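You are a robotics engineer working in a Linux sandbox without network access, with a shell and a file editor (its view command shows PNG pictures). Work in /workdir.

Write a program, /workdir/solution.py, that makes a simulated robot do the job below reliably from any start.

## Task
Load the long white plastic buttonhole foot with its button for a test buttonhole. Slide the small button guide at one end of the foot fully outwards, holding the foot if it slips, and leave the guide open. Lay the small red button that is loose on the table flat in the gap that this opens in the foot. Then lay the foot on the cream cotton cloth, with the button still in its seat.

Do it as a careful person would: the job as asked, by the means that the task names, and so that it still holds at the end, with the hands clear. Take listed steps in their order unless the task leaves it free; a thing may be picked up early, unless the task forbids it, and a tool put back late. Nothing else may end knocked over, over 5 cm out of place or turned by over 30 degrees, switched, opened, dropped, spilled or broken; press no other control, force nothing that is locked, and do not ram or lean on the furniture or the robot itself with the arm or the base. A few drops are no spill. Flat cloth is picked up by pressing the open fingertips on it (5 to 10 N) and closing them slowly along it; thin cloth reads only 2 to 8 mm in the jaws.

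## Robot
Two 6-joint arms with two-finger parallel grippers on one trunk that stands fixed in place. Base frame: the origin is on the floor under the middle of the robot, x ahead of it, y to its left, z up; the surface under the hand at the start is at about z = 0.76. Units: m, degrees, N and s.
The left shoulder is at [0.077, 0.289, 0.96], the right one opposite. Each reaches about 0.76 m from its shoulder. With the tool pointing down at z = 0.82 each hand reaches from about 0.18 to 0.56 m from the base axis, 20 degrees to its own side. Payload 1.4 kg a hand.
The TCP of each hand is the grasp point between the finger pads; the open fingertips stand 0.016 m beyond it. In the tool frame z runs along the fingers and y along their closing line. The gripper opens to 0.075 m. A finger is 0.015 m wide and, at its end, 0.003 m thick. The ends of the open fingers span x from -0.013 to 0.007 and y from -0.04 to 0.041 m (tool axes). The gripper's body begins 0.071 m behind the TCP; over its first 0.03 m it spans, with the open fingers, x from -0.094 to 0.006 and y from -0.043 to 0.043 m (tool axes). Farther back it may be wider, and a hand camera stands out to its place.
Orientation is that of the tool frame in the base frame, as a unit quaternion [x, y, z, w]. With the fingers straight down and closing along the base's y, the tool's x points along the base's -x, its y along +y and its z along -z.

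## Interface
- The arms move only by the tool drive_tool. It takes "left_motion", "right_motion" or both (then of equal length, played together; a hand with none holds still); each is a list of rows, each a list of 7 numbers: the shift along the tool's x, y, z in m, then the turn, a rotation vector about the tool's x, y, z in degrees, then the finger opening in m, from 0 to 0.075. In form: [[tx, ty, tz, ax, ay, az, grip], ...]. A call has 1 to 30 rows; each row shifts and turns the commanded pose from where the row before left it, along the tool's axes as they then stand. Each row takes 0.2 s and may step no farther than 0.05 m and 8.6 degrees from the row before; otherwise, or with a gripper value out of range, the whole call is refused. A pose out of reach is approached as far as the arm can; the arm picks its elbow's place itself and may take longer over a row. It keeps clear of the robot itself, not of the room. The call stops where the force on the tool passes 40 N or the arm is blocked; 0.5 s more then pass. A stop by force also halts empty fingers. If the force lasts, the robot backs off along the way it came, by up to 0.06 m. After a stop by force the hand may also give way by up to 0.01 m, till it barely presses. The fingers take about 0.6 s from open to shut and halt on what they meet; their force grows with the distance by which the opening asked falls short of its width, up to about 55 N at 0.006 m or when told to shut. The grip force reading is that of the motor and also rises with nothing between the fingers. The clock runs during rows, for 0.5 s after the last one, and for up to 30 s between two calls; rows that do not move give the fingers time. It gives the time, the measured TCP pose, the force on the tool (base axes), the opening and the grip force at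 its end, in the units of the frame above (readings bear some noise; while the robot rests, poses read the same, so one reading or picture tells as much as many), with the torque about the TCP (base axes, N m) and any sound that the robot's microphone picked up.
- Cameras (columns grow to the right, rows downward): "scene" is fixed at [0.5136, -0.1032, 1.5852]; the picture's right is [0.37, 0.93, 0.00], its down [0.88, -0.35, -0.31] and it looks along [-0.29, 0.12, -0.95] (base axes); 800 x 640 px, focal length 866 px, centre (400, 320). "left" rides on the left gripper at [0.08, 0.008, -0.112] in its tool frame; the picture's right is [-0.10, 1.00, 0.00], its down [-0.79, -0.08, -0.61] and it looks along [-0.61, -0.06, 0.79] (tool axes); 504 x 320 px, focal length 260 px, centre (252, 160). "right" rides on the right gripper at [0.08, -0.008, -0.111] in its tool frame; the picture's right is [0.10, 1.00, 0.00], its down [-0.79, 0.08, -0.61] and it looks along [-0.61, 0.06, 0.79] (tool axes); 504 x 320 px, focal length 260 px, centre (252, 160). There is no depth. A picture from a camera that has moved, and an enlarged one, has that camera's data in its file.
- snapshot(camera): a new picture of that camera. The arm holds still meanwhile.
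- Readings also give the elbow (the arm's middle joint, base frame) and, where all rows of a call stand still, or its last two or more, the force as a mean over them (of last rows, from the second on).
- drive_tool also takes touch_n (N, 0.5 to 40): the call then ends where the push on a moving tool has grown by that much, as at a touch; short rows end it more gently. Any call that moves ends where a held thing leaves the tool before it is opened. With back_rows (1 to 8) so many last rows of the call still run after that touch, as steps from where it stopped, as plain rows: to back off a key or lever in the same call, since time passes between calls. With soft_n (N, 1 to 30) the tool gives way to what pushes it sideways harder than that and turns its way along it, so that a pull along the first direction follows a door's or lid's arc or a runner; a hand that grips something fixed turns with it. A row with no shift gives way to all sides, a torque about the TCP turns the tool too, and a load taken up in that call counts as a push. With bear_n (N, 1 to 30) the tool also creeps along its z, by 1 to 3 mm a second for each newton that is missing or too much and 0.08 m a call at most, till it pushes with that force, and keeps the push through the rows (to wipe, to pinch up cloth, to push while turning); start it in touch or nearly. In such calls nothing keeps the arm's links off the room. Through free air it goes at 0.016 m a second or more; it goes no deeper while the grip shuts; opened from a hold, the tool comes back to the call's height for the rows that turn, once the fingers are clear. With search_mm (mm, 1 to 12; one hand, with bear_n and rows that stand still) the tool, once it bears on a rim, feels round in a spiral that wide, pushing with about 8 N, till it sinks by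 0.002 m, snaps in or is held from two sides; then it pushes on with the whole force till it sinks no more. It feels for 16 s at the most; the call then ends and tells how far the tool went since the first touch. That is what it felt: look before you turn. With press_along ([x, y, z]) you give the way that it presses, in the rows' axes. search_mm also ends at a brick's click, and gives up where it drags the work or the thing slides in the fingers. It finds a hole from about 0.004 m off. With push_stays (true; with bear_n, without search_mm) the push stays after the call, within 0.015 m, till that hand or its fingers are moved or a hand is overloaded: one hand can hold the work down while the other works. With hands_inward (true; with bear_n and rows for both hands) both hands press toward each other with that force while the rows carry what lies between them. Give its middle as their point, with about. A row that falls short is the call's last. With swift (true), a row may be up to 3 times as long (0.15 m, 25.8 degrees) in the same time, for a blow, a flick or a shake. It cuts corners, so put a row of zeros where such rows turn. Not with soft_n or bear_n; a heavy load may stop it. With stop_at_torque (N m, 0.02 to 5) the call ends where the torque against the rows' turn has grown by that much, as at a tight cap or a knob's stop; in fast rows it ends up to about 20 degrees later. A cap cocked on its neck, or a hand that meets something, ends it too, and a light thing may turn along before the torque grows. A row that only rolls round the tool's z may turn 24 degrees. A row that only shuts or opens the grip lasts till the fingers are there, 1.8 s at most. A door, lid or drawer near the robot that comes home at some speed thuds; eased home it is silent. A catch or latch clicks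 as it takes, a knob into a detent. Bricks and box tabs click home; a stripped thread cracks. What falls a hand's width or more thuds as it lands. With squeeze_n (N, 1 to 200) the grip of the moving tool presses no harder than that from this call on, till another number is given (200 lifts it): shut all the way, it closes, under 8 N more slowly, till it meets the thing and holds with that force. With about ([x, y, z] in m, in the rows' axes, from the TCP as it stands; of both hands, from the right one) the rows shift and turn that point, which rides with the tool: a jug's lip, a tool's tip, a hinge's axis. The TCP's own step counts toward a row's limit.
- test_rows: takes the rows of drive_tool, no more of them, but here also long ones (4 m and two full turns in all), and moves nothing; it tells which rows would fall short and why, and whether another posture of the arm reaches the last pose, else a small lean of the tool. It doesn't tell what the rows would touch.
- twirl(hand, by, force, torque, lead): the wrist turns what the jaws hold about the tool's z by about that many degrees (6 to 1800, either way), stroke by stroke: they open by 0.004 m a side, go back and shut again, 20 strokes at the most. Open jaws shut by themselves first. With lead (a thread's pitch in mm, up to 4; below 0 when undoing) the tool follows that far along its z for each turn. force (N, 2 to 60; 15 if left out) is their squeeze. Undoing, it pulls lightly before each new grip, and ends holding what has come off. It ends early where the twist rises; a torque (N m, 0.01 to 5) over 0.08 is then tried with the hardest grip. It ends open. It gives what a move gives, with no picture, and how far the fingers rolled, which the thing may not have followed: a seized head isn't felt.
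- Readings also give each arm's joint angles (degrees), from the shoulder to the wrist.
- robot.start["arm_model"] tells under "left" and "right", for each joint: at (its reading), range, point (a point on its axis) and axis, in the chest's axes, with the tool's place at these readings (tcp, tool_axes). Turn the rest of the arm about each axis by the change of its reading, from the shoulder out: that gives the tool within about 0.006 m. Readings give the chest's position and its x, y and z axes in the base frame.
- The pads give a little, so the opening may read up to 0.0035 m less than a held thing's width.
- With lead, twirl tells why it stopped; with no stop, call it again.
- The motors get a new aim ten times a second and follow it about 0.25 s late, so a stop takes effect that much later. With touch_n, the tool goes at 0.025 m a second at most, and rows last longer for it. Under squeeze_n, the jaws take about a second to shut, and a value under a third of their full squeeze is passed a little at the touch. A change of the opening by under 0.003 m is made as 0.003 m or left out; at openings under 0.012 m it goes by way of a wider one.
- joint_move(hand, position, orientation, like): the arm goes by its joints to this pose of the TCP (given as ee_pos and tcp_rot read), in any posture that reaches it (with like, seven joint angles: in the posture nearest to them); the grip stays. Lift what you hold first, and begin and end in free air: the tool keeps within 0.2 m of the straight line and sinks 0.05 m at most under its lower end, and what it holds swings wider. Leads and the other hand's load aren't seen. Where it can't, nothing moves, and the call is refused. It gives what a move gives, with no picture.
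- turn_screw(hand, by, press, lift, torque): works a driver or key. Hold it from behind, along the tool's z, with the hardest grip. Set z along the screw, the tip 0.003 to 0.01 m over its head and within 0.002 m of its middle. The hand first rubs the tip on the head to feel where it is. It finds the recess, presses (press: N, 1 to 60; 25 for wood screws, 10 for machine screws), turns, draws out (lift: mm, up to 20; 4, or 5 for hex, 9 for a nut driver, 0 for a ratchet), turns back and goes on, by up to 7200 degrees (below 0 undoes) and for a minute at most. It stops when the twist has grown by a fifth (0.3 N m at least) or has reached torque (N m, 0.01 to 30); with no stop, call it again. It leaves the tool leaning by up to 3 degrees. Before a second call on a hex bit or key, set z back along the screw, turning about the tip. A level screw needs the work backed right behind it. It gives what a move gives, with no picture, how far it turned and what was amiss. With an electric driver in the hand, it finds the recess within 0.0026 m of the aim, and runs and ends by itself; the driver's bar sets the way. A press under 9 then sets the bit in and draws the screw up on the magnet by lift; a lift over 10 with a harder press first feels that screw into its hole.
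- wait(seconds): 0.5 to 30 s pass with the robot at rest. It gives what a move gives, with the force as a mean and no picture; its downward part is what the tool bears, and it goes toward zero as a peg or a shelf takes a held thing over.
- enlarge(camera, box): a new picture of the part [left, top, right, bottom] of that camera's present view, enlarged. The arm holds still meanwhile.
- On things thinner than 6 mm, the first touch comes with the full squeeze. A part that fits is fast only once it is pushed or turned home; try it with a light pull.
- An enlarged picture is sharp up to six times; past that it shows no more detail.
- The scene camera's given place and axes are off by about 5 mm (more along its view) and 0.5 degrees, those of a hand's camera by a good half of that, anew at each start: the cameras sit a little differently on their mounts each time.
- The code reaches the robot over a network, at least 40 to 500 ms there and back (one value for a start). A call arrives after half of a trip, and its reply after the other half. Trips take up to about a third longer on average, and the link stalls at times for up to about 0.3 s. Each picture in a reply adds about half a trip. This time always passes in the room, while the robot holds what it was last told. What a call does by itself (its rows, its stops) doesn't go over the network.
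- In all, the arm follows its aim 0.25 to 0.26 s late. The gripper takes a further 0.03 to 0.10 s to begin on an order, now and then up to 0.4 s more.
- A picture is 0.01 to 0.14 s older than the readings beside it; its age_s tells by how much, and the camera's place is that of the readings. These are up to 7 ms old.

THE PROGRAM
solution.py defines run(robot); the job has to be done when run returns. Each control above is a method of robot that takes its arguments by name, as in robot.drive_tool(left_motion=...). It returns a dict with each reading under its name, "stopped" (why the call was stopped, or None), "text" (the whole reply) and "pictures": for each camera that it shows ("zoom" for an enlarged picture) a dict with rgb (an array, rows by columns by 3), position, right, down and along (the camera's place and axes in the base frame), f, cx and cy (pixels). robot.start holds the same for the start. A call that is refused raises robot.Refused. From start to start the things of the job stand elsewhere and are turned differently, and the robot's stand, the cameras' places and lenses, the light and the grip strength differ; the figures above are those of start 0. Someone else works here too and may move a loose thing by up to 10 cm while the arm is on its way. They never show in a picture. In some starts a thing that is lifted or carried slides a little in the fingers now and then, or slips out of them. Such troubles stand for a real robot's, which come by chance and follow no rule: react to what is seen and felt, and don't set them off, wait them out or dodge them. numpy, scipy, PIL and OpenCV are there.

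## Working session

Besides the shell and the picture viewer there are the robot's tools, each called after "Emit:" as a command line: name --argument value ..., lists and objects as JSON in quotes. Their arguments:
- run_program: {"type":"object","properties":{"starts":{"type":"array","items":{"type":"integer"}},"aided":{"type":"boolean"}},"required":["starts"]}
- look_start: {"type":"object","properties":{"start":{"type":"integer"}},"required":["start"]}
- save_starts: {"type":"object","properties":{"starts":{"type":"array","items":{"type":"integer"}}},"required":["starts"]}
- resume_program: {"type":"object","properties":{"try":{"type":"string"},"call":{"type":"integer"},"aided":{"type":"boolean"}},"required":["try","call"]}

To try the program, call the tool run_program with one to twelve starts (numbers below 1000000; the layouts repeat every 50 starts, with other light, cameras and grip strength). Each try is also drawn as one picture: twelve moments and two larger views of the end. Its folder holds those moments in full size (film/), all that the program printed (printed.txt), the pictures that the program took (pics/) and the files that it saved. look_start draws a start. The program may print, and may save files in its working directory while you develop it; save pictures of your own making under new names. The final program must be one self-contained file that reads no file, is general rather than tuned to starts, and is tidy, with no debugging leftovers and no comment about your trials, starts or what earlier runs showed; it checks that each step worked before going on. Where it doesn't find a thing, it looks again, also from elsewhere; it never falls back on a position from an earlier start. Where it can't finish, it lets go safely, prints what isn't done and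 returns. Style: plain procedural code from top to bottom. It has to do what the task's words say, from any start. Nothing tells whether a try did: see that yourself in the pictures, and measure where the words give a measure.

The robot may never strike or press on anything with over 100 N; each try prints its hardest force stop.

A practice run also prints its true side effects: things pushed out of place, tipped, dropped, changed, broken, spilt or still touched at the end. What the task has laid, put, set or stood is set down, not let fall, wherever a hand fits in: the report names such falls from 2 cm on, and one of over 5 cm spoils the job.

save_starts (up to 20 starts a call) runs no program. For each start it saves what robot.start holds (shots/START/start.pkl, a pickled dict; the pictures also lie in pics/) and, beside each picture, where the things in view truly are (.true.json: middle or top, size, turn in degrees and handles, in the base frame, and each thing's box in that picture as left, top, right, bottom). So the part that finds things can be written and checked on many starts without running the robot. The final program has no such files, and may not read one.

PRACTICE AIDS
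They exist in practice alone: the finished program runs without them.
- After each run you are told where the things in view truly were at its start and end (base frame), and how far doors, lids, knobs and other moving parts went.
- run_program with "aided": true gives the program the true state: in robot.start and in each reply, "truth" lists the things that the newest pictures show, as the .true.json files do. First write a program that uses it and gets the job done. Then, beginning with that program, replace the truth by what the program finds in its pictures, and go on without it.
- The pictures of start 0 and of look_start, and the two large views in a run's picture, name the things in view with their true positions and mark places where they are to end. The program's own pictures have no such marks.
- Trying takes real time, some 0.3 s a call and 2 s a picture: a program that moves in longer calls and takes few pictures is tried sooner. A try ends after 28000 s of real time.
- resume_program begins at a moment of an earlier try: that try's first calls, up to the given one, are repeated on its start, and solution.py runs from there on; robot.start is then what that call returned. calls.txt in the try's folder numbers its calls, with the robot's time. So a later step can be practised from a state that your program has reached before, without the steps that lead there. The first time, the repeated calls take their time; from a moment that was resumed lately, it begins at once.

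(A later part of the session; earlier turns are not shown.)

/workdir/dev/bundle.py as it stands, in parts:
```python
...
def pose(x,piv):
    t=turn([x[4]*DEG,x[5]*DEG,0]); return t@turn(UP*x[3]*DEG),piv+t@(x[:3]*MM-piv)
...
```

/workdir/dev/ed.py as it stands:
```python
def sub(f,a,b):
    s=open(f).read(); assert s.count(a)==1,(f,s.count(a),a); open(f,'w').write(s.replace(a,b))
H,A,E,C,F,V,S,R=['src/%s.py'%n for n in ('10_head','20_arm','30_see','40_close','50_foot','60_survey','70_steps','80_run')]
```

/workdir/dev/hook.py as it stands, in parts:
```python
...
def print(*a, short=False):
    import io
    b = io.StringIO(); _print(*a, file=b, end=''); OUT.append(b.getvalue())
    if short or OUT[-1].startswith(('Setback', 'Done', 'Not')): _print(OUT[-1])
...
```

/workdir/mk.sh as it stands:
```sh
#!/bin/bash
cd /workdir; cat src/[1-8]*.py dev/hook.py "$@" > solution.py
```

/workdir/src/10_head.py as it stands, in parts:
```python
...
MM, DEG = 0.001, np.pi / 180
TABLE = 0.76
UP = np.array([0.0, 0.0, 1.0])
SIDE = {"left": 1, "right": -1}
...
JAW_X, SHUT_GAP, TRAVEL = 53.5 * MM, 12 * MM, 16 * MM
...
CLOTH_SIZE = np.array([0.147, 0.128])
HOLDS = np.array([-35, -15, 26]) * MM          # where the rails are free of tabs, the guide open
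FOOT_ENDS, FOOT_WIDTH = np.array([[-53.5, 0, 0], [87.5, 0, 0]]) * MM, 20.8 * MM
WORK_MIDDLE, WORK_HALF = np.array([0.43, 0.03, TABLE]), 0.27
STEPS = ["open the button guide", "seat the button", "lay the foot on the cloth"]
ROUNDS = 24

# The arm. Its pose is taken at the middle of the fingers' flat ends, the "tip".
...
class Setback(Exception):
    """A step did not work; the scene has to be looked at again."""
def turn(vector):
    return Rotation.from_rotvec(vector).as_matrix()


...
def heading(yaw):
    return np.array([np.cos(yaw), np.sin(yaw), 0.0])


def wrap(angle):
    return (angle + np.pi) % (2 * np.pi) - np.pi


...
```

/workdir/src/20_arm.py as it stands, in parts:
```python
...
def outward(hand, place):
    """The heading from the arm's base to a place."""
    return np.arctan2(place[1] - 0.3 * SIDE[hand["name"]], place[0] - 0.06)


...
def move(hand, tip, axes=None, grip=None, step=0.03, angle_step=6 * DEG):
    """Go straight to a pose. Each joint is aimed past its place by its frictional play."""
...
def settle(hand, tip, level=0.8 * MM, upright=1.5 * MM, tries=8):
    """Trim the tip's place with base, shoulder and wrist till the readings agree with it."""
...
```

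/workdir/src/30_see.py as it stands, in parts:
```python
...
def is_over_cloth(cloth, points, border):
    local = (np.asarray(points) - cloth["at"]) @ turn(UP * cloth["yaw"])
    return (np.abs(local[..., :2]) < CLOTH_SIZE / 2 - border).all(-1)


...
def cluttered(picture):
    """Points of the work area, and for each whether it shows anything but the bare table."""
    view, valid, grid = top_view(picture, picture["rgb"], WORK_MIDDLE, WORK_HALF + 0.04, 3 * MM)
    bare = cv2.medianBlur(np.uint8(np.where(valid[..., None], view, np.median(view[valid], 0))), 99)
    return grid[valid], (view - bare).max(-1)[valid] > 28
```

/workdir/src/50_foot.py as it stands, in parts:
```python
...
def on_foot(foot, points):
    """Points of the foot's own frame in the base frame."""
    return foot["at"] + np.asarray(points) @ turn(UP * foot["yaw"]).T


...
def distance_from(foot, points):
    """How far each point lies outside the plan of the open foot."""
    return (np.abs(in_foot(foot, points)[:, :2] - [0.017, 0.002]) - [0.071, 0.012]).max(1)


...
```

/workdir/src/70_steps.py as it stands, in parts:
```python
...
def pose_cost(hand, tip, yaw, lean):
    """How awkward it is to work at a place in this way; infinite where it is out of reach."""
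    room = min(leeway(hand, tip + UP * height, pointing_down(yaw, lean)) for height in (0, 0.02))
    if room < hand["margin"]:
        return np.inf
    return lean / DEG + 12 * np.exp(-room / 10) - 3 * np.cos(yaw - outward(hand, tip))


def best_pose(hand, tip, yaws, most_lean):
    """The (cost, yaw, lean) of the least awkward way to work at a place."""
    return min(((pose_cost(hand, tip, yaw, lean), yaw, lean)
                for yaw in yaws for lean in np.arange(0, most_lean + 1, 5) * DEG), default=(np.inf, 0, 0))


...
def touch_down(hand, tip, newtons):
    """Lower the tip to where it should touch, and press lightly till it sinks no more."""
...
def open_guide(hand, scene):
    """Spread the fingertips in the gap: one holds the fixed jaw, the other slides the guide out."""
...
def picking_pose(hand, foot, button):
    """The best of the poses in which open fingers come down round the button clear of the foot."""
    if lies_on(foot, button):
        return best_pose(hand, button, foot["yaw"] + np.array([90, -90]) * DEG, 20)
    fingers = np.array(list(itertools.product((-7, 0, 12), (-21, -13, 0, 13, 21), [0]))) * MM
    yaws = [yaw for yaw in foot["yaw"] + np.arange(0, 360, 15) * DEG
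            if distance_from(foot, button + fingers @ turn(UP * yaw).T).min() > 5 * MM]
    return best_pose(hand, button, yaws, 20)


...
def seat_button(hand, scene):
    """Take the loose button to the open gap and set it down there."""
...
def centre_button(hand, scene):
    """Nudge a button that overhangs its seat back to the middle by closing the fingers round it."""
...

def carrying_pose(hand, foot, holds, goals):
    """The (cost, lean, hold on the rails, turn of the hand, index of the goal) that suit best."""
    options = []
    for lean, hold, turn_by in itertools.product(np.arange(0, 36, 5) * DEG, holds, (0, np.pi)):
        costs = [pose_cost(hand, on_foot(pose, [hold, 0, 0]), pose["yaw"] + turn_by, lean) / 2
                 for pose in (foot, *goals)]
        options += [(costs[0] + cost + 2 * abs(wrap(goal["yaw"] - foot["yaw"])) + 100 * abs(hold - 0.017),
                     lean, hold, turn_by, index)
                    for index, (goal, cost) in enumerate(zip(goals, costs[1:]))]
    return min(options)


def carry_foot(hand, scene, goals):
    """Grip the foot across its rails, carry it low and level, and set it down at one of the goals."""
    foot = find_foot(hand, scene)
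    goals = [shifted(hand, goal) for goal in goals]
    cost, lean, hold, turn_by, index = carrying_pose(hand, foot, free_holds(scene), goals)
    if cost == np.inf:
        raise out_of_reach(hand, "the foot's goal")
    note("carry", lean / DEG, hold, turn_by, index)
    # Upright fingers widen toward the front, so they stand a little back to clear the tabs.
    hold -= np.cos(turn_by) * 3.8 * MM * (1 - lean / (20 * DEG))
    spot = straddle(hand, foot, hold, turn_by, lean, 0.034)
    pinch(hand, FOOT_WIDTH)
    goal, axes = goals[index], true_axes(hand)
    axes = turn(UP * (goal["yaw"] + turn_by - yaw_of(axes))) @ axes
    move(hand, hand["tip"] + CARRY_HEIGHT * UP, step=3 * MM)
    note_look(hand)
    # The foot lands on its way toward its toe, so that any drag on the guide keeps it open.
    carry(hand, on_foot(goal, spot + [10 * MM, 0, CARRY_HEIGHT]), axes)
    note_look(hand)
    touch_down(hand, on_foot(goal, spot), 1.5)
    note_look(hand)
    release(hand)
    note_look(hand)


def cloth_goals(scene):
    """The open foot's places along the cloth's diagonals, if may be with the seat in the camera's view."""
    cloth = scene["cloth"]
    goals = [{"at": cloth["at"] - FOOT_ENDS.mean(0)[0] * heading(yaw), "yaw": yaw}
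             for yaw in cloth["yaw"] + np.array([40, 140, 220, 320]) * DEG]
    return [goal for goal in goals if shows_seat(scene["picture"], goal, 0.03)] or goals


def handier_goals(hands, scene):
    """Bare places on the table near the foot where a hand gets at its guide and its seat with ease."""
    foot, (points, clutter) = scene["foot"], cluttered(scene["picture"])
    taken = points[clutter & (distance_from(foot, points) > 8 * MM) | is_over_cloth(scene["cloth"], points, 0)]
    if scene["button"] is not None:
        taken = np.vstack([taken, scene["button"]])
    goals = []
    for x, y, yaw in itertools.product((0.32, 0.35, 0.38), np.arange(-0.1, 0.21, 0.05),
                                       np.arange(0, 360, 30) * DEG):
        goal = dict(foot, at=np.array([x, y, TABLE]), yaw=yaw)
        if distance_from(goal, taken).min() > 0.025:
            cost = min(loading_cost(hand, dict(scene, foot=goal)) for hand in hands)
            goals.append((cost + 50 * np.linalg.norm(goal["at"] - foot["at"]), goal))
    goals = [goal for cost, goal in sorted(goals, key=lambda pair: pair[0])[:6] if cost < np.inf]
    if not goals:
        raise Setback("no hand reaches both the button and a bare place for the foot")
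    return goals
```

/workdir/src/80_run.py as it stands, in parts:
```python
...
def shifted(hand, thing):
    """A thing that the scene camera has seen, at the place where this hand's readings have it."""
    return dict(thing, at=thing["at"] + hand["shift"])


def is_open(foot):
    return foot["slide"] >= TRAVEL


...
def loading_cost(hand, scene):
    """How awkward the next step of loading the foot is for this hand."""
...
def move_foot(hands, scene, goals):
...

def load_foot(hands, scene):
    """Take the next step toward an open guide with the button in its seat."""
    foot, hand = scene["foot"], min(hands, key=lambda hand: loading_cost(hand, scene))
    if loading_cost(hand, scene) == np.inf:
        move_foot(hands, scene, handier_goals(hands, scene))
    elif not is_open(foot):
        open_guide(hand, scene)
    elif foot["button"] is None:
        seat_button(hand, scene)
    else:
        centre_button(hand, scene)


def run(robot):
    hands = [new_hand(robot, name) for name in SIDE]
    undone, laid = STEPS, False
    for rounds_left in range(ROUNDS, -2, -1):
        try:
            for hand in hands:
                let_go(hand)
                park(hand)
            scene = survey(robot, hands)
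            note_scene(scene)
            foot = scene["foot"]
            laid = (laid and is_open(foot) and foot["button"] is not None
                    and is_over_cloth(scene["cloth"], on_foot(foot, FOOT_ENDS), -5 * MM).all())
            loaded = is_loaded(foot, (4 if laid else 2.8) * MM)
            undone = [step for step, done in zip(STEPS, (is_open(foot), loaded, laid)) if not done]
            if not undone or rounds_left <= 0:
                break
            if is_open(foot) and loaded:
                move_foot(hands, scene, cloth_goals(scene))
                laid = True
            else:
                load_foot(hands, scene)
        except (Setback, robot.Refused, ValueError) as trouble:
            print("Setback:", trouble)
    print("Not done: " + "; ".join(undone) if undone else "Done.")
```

Emit:
run_program --starts '[32,27]' --aided true

```text
start 32: the program ran to its end; ended at 207 s after 157 calls; force stops 0; side effects: none; picture: runs/019_start32/film.png
truly, at the start (base frame, m): button guide plate middle [0.379, -0.098, 0.763], slid to 0.012 (shut 0.012, open 0.028); small button middle [0.474, 0.064, 0.761], turned 169.0 degrees; button seat top [0.373, -0.106, 0.763], turned 146.0 degrees; white buttonhole foot middle [0.412, -0.053, 0.764], turned 146.0 degrees; cotton sample piece middle [0.57, -0.068, 0.76], its own corners [[0.491, -0.003, 0.761], [0.497, -0.131, 0.76], [0.644, -0.13, 0.761], [0.638, -0.003, 0.76]], 100% lying open; buttonhole foot carriage middle [0.425, -0.031, 0.762], slid to -0.0 (shut 0.0, open 0.034); small button middle [0.51, -0.172, 0.761], turned -27.0 degrees; lint brush middle [0.499, 0.208, 0.763], turned -78.0 degrees; cloth offcut middle [0.539, 0.117, 0.761], its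 own corners [[0.498, 0.143, 0.76], [0.53, 0.08, 0.76], [0.579, 0.092, 0.76], [0.547, 0.155, 0.76]], 100% lying open; zigzag presser foot middle [0.564, -0.265, 0.763], turned -90.0 degrees; thimble middle [0.58, 0.215, 0.771], turned -90.0 degrees; tailors chalk middle [0.619, 0.072, 0.763], turned -64.0 degrees; spare bobbin middle [0.575, -0.325, 0.766], turned -52.0 degrees; large button middle [0.615, -0.165, 0.761], turned -77.0 degrees
truly, at the end (base frame, m): button guide plate middle [0.524, -0.098, 0.764], slid to 0.028 (shut 0.012, open 0.028); small button middle [0.527, -0.097, 0.765], turned 115.0 degrees; button seat top [0.527, -0.094, 0.764], turned 131.0 degrees; white buttonhole foot middle [0.578, -0.053, 0.765], turned 131.0 degrees; cotton sample piece middle [0.57, -0.068, 0.76], its own corners [[0.491, -0.003, 0.761], [0.497, -0.131, 0.76], [0.644, -0.129, 0.761], [0.638, -0.002, 0.76]], 100% lying open; lint brush middle [0.499, 0.208, 0.763], turned -78.0 degrees; spare bobbin middle [0.575, -0.325, 0.766], turned -52.0 degrees; small button middle [0.51, -0.172, 0.761], turned -27.0 degrees; zigzag presser foot middle [0.564, -0.265, 0.763], turned -90.0 degrees; creased cotton piece middle [0.578, 0.481, 0.773], its own corners [[0.473, 0.613, 0.774], [0.467, 0.37, 0.783], [0.667, 0.356, 0.774], [0.677, 0.599, 0.773]], 100% lying open; pressing board middle [0.575, 0.485, 0.766], turned -90.0 degrees; thimble middle [0.58, 0.215, 0.771], turned -90.0 degrees; cloth offcut middle [0.539, 0.117, 0.761], its own corners [[0.498, 0.143, 0.76], [0.53, 0.08, 0.76], [0.579, 0.092, 0.76], [0.547, 0.155, 0.76]], 100% lying open; accessory tray middle [0.671, -0.346, 0.812], slid to 0.0 (shut 0.0, open 0.1); large button middle [0.615, -0.165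, 0.761], turned -77.0 degrees; sewing machine middle [0.692, -0.47, 0.937], turned -90.0 degrees
truly, parts that move: button guide plate slides from 12 (shut) to 28 (open) mm: 12 at the start, 12 to 28 on the way, 28 at the end; buttonhole foot carriage slides from 0 (shut) to 34 (open) mm: -0 at the start, -0.1 to 0.1 on the way, 0 at the end; accessory tray slides from 0 (shut) to 100 (open) mm: 0 at the start, 0 to 0 on the way, 0 at the end
Setback: the foot is no longer where it was
Done.

start 27: the program ran to its end; ended at 265 s after 179 calls; force stops 0; side effects: none; picture: runs/019_start27/film.png
truly, at the start (base frame, m): button guide plate middle [0.537, 0.126, 0.763], slid to 0.012 (shut 0.012, open 0.028); small button middle [0.432, 0.194, 0.761], turned 146.0 degrees; button seat top [0.547, 0.125, 0.763], turned -93.0 degrees; white buttonhole foot middle [0.482, 0.129, 0.764], turned -93.0 degrees; cotton sample piece middle [0.57, 0.032, 0.76], its own corners [[0.491, 0.097, 0.761], [0.497, -0.031, 0.76], [0.644, -0.03, 0.761], [0.638, 0.097, 0.76]], 100% lying open; buttonhole foot carriage middle [0.456, 0.129, 0.762], slid to -0.0 (shut 0.0, open 0.034); lint brush middle [0.499, 0.308, 0.763], turned -78.0 degrees; cloth offcut middle [0.539, 0.217, 0.761], its own corners [[0.498, 0.243, 0.76], [0.53, 0.18, 0.76], [0.579, 0.192, 0.76], [0.547, 0.255, 0.76]], 100% lying open; thimble middle [0.58, 0.315, 0.771], turned -90.0 degrees; small button middle [0.51, -0.072, 0.761], turned -27.0 degrees; tailors chalk middle [0.619, 0.172, 0.763], turned -64.0 degrees; zigzag presser foot middle [0.564, -0.165, 0.763], turned -90.0 degrees; spare bobbin middle [0.575, -0.225, 0.766], turned -52.0 degrees; small button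 middle [0.691, 0.215, 0.765], turned -11.0 degrees; large button middle [0.615, -0.065, 0.761], turned -77.0 degrees; large button middle [0.694, 0.251, 0.765], turned -55.0 degrees
truly, at the end (base frame, m): button guide plate middle [0.516, 0.135, 0.763], slid to 0.0279 (shut 0.012, open 0.028); small button middle [0.514, 0.134, 0.764], turned 161.0 degrees; button seat top [0.511, 0.134, 0.763], turned -96.0 degrees; white buttonhole foot middle [0.446, 0.143, 0.764], turned -96.0 degrees; cotton sample piece middle [0.57, 0.032, 0.76], its own corners [[0.491, 0.097, 0.761], [0.497, -0.031, 0.76], [0.644, -0.03, 0.761], [0.638, 0.097, 0.76]], 100% lying open; lint brush middle [0.499, 0.308, 0.763], turned -78.0 degrees; buttonhole foot carriage middle [0.42, 0.143, 0.762], slid to -0.0 (shut 0.0, open 0.034); thimble middle [0.58, 0.315, 0.771], turned -90.0 degrees; cloth offcut middle [0.539, 0.217, 0.761], its own corners [[0.498, 0.243, 0.76], [0.53, 0.18, 0.76], [0.579, 0.192, 0.76], [0.547, 0.255, 0.76]], 100% lying open; creased cotton piece middle [0.578, 0.581, 0.773], its own corners [[0.473, 0.713, 0.774], [0.467, 0.47, 0.783], [0.667, 0.456, 0.774], [0.677, 0.699, 0.773]], 100% lying open; pressing board middle [0.575, 0.585, 0.766], turned -90.0 degrees; zigzag presser foot middle [0.564, -0.165, 0.763], turned -90.0 degrees; sewing machine middle [0.692, -0.37, 0.937], turned -90.0 degrees; small button middle [0.51, -0.072, 0.761], turned -27.0 degrees; tailors chalk middle [0.619, 0.172, 0.763], turned -64.0 degrees; accessory tray middle [0.671, -0.246, 0.812], slid to 0.0 (shut 0.0, open 0.1)
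truly, parts that move: button guide plate slides from 12 (shut) to 28 (open) mm: 12 at the start, 12 to 28 on the way, 27.9 at the end; buttonhole foot carriage slides from 0 (shut) to 34 (open) mm: -0 at the start, -0 to 0.1 on the way, -0 at the end; presser foot lever turns from 0 (shut) to 55 (open) degrees: 0.8 at the start, 0.8 to 0.8 on the way, 0.8 at the end; accessory tray slides from 0 (shut) to 100 (open) mm: 0 at the start, 0 to 0 on the way, 0 at the end
Setback: the foot's goal lies out of the right hand's reach
Setback: the foot's goal lies out of the right hand's reach
Setback: no hand reaches both the foot and its goal
Setback: no hand reaches both the foot and its goal
Setback: no hand reaches both the foot and its goal
Setback: no hand reaches both the foot and its goal
Setback: no hand reaches both the foot and its goal
Setback: no hand reaches both the foot and its goal
Setback: no hand reaches both the foot and its goal
Setback: no hand reaches both the foot and its goal
Setback: no hand reaches both the foot and its goal
Setback: no hand reaches both the foot and its goal
Setback: no hand reaches both the foot and its goal
Setback: no hand reaches both the foot and its goal
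Setback: no hand reaches both the foot and its goal
Setback: no hand reaches both the foot and its goal
Setback: no hand reaches both the foot and its goal
Setback: no hand reaches both the foot and its goal
Setback: no hand reaches both the foot and its goal
Setback: no hand reaches both the foot and its goal
Setback: no hand reaches both the foot and its goal
Setback: no hand reaches both the foot and its goal
Not done: lay the foot on the cloth
```

```bash
cd /workdir && python3 - <<'E'
exec(open('dev/ed.py').read())
sub(H,'ROUNDS = 24','ROUNDS = 24\nAWKWARD = 400                                  # the cost beyond which a pose is a last resort')
sub(S,'''    if room < hand["margin"]:
        return np.inf
    return lean / DEG + 12 * np.exp(-room / 10) - 3 * np.cos(yaw - outward(hand, tip))
''','''    if room < -2:
        return np.inf
    return (lean / DEG + 12 * np.exp(-room / 10) - 3 * np.cos(yaw - outward(hand, tip))
            + 3 * AWKWARD * (room < hand["margin"]))
''')
s=open(S).read()
a=s.index('def carrying_pose'); b=s.index('def carry_foot')
s=s[:a]+'''def carrying_pose(hand, foot, holds, goals):
    """The (cost, lean, hold on the rails, turn of the hand, index of the goal) that suit best."""
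    options = [(np.inf, 0, 0, 0, 0)]
    for lean, hold, turn_by in itertools.product(np.arange(0, 36, 5) * DEG, holds, (0, np.pi)):
        def cost_at(pose):
            return pose_cost(hand, on_foot(pose, [hold, 0, 0]), pose["yaw"] + turn_by, lean) / 2

        taking = cost_at(foot) + 100 * abs(hold - FOOT_MIDDLE)
        if taking < min(options)[0]:
            options += [(taking + cost_at(goal) + goal["cost"] + 2 * abs(wrap(goal["yaw"] - foot["yaw"])),
                         lean, hold, turn_by, index) for index, goal in enumerate(goals)]
    return min(options)


'''+s[b:]
a=s.index('def cloth_goals')
s=s[:a]+'''def cloth_goals(scene):
    """Places for the open foot on the cloth: best with cloth to spare and the seat in the camera's view."""
    cloth, goals = scene["cloth"], []
    for angle in np.arange(0, 360, 10) * DEG:
        along = np.abs(heading(angle)[:2])
        spare = (CLOTH_SIZE - np.ptp(FOOT_ENDS) * along - FOOT_WIDTH * along[::-1]).min() / 2
        goal = {"at": cloth["at"] - FOOT_MIDDLE * heading(cloth["yaw"] + angle), "yaw": cloth["yaw"] + angle}
        if spare > 2 * MM:
            goals.append(dict(goal, cost=12 * (not shows_seat(scene["picture"], goal, 0.03)) - 2 * spare / MM))
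    return goals


def bare_places(scene):
    """Places for the foot on the bare table before the robot, costed by how far off they are."""
    foot, (points, clutter) = scene["foot"], cluttered(scene["picture"])
    taken = points[clutter & (distance_from(foot, points) > 8 * MM) | is_over_cloth(scene["cloth"], points, 0)]
    if scene["button"] is not None:
        taken = np.vstack([taken, scene["button"]])
    places = [dict(foot, at=np.array([x, y, TABLE]), yaw=yaw) for x, y, yaw in itertools.product(
        (0.32, 0.35, 0.38), np.arange(-0.1, 0.21, 0.05), np.arange(0, 360, 30) * DEG)]
    return [dict(place, cost=50 * np.linalg.norm(place["at"] - foot["at"]))
            for place in places if distance_from(place, taken).min() > 0.025]


'''
open(S,'w').write(s)
sub(H,'WORK_MIDDLE, WORK_HALF','FOOT_MIDDLE = FOOT_ENDS[:, 0].mean()\nWORK_MIDDLE, WORK_HALF')
sub(F,'[0.017, 0.002]','[FOOT_MIDDLE, 0.002]')
E
cat > dev/reach.py <<'E'
exec(open('/workdir/dev/lib.py').read())
from multiprocessing import Pool
def one(seed):
    g=np.random.default_rng(seed)
    hands=[dict(name=n,skew=np.r_[g.normal(0,2.5,2),0]*DEG,shift=np.r_[g.normal(0,.005,2),.003],margin=2,calibrated=False) for n in SIDE]
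    cloth=dict(at=np.array([g.choice([.47,.52,.57]),g.choice([-.068,-.018,.032]),TABLE]),yaw=0.)
    at=cloth['at']+[g.uniform(-.2,-.1),g.uniform(-.05,.11),0]
    if g.random()<.5: at=at+g.uniform(.05,.1)*heading(g.uniform(0,7))
    foot=dict(at=at,yaw=g.uniform(-np.pi,np.pi),slide=TRAVEL,button=np.zeros(3))
    global shows_seat
    shows_seat=lambda *a:True
    sc=dict(cloth=cloth,foot=foot,button=None,picture=None)
    goals=cloth_goals(sc); t=time.time()
    c=min(carrying_pose(h,shifted(h,foot),HOLDS,[shifted(h,q) for q in goals]) for h in hands)
    return np.r_[at[:2],foot['yaw']/DEG,cloth['at'][:2],c[0],c[1]/DEG,goals[c[4]]['cost'],time.time()-t]
with Pool(8) as p: r=np.array(p.map(one,range(600)))
print('inf',np.mean(r[:,5]==np.inf),'awk',np.mean(r[:,5]>AWKWARD),'time',r[:,-1].max(),'lean',np.bincount((r[:,6]/5+.5).astype(int)),'spare',np.unique((-r[:,7]/2).round(),return_counts=True))
print(r[r[:,5]>AWKWARD][:15])
E
nproc; time python3 dev/reach.py
```

```text
2
inf 0.0016666666666666668 awk 0.0016666666666666668 time 1.1090857982635498 lean [361  20  55  61  58  35   9   1] spare (array([ 3.,  7., 11.]), array([  1,  22, 577]))
[[  0.21   0.15 -73.96   0.47   0.03    inf   0.    -6.     0.08]]
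real	0m27.724s
user	0m53.804s
sys	0m0.210s
```

```bash
cd /workdir && python3 - <<'E'
exec(open('dev/ed.py').read())
s=open(R).read()
a=s.index('def load_foot'); b=s.index('def run(')
s=s[:a]+'''def handier_places(hands, scene, to_beat):
    """The best of the bare places at which loading the foot costs less than it does here."""
    places = []
    for place in bare_places(scene):
        cost = min(loading_cost(hand, dict(scene, foot=place)) for hand in hands)
        if cost < to_beat:
            places.append(dict(place, cost=place["cost"] + cost))
    return sorted(places, key=lambda place: place["cost"])[:12]


def load_foot(hands, scene):
    """Take the next step toward an open guide with the button in its seat.

    A foot that lies out of easy reach, or against the button, is first put somewhere handier.
    """
    foot, hand = scene["foot"], min(hands, key=lambda hand: loading_cost(hand, scene))
    cost = loading_cost(hand, scene)
    if cost > AWKWARD and (places := handier_places(hands, scene, cost - AWKWARD)):
        move_foot(hands, scene, places)
    elif cost == np.inf:
        raise Setback("no hand reaches both the button and the foot")
    elif not is_open(foot):
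        open_guide(hand, scene)
    elif foot["button"] is None:
        seat_button(hand, scene)
    else:
        centre_button(hand, scene)


'''+s[b:]
open(R,'w').write(s)
E
cat > dev/reach2.py <<'E'
exec(open('/workdir/dev/lib.py').read())
for y0 in (-.15,-.05,0,.05,.15,.25):
  row=[]
  for x in np.arange(.2,.62,.02):
    g=np.random.default_rng(0); ok=0
    for k in range(6):
        hands=[dict(name=n,skew=np.r_[g.normal(0,2.5,2),0]*DEG,shift=np.r_[g.normal(0,.005,2),.003],margin=2,calibrated=False) for n in SIDE]
        foot=dict(at=np.array([.35,0.3,TABLE]),yaw=0.,slide=TRAVEL,button=None)
        ok+=min(picking_pose(h,foot,np.array([x,y0,TABLE]))[0] for h in hands)<np.inf
    row.append(ok)
  print(y0,row)
E
python3 dev/reach2.py; ./mk.sh
```

```text
-0.15 [np.int64(3), np.int64(6), np.int64(6), np.int64(6), np.int64(6), np.int64(6), np.int64(6), np.int64(6), np.int64(6), np.int64(6), np.int64(6), np.int64(6), np.int64(6), np.int64(6), np.int64(6), np.int64(6), np.int64(6), np.int64(6), np.int64(6), np.int64(6), np.int64(6)]
-0.05 [np.int64(3), np.int64(6), np.int64(6), np.int64(6), np.int64(6), np.int64(6), np.int64(6), np.int64(6), np.int64(6), np.int64(6), np.int64(6), np.int64(6), np.int64(6), np.int64(6), np.int64(6), np.int64(6), np.int64(6), np.int64(6), np.int64(6), np.int64(1), 0]
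0 [np.int64(3), np.int64(6), np.int64(6), np.int64(6), np.int64(6), np.int64(6), np.int64(6), np.int64(6), np.int64(6), np.int64(6), np.int64(6), np.int64(6), np.int64(6), np.int64(6), np.int64(6), np.int64(6), np.int64(6), np.int64(6), np.int64(2), 0, 0]
0.05 [np.int64(3), np.int64(6), np.int64(6), np.int64(6), np.int64(6), np.int64(6), np.int64(6), np.int64(6), np.int64(6), np.int64(6), np.int64(6), np.int64(6), np.int64(6), np.int64(6), np.int64(6), np.int64(6), np.int64(6), np.int64(6), np.int64(5), np.int64(1), 0]
0.15 [np.int64(2), np.int64(6), np.int64(6), np.int64(6), np.int64(6), np.int64(6), np.int64(6), np.int64(6), np.int64(6), np.int64(6), np.int64(6), np.int64(6), np.int64(6), np.int64(6), np.int64(6), np.int64(6), np.int64(6), np.int64(6), np.int64(6), np.int64(6), np.int64(5)]
0.25 [np.int64(1), np.int64(6), np.int64(6), np.int64(6), np.int64(6), np.int64(6), np.int64(6), np.int64(6), np.int64(6), np.int64(6), np.int64(6), np.int64(6), np.int64(6), np.int64(6), np.int64(6), np.int64(6), np.int64(6), np.int64(6), np.int64(6), np.int64(6), np.int64(6)]
```

```bash
cd /workdir && python3 - <<'E'
exec(open('dev/ed.py').read())
sub(S,'return best_pose(hand, button, yaws, 20)','return best_pose(hand, button, yaws, 30)')
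E
cat > dev/sab.py <<'E'

SAB = {(0.358, -0.03): (0, 11, 1), (0.377, 0.022): (-32, 0, 6), (0.286, -0.048): (-10, 0, 7), (0.335, -0.031): (-70, 1, 5), (0.352, -0.001): 'blind', (0.329, 0.037): (2, -17, 0)}
_release, _look2, _overview, _run2 = release, look_at_foot, overview, run
ST = {}
def look_at_foot(hand, foot, from_above=False):
    ST['foot'] = _look2(hand, foot, from_above); return ST['foot']
def release(hand):
    if isinstance(ST.get('sab'), tuple) and 0.01 < hand['gap'] < 0.016:
        d = np.array(ST.pop('sab')) * MM; t = hand['tip'] + turn(UP * ST['foot']['yaw']) @ d
        move(hand, hand['tip'] + 0.012 * UP, step=0.004); move(hand, t + 0.01 * UP, step=0.006); settle(hand, t + 0.01 * UP); touch_down(hand, t, 1.5)
        print('Setback SABOTAGE', d * 1000)
    _release(hand)
def overview(robot, hand, whole=None, points=None, border=0):
    p = _overview(robot, hand, whole, points, border)
    if ST.get('sab') == 'blind' and not hand: p = dict(p, rgb=p['rgb'] * 0 + 40)
    return p
def run(robot):
    f = [t for t in robot.start['truth'] if t['name'] == 'white buttonhole foot'][0]['centre']
    ST['sab'] = SAB[min(SAB, key=lambda k: np.hypot(k[0] - f[0], k[1] - f[1]))]
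    _run2(robot)
E
./mk.sh dev/sab.py
```

```text
(no output)
```

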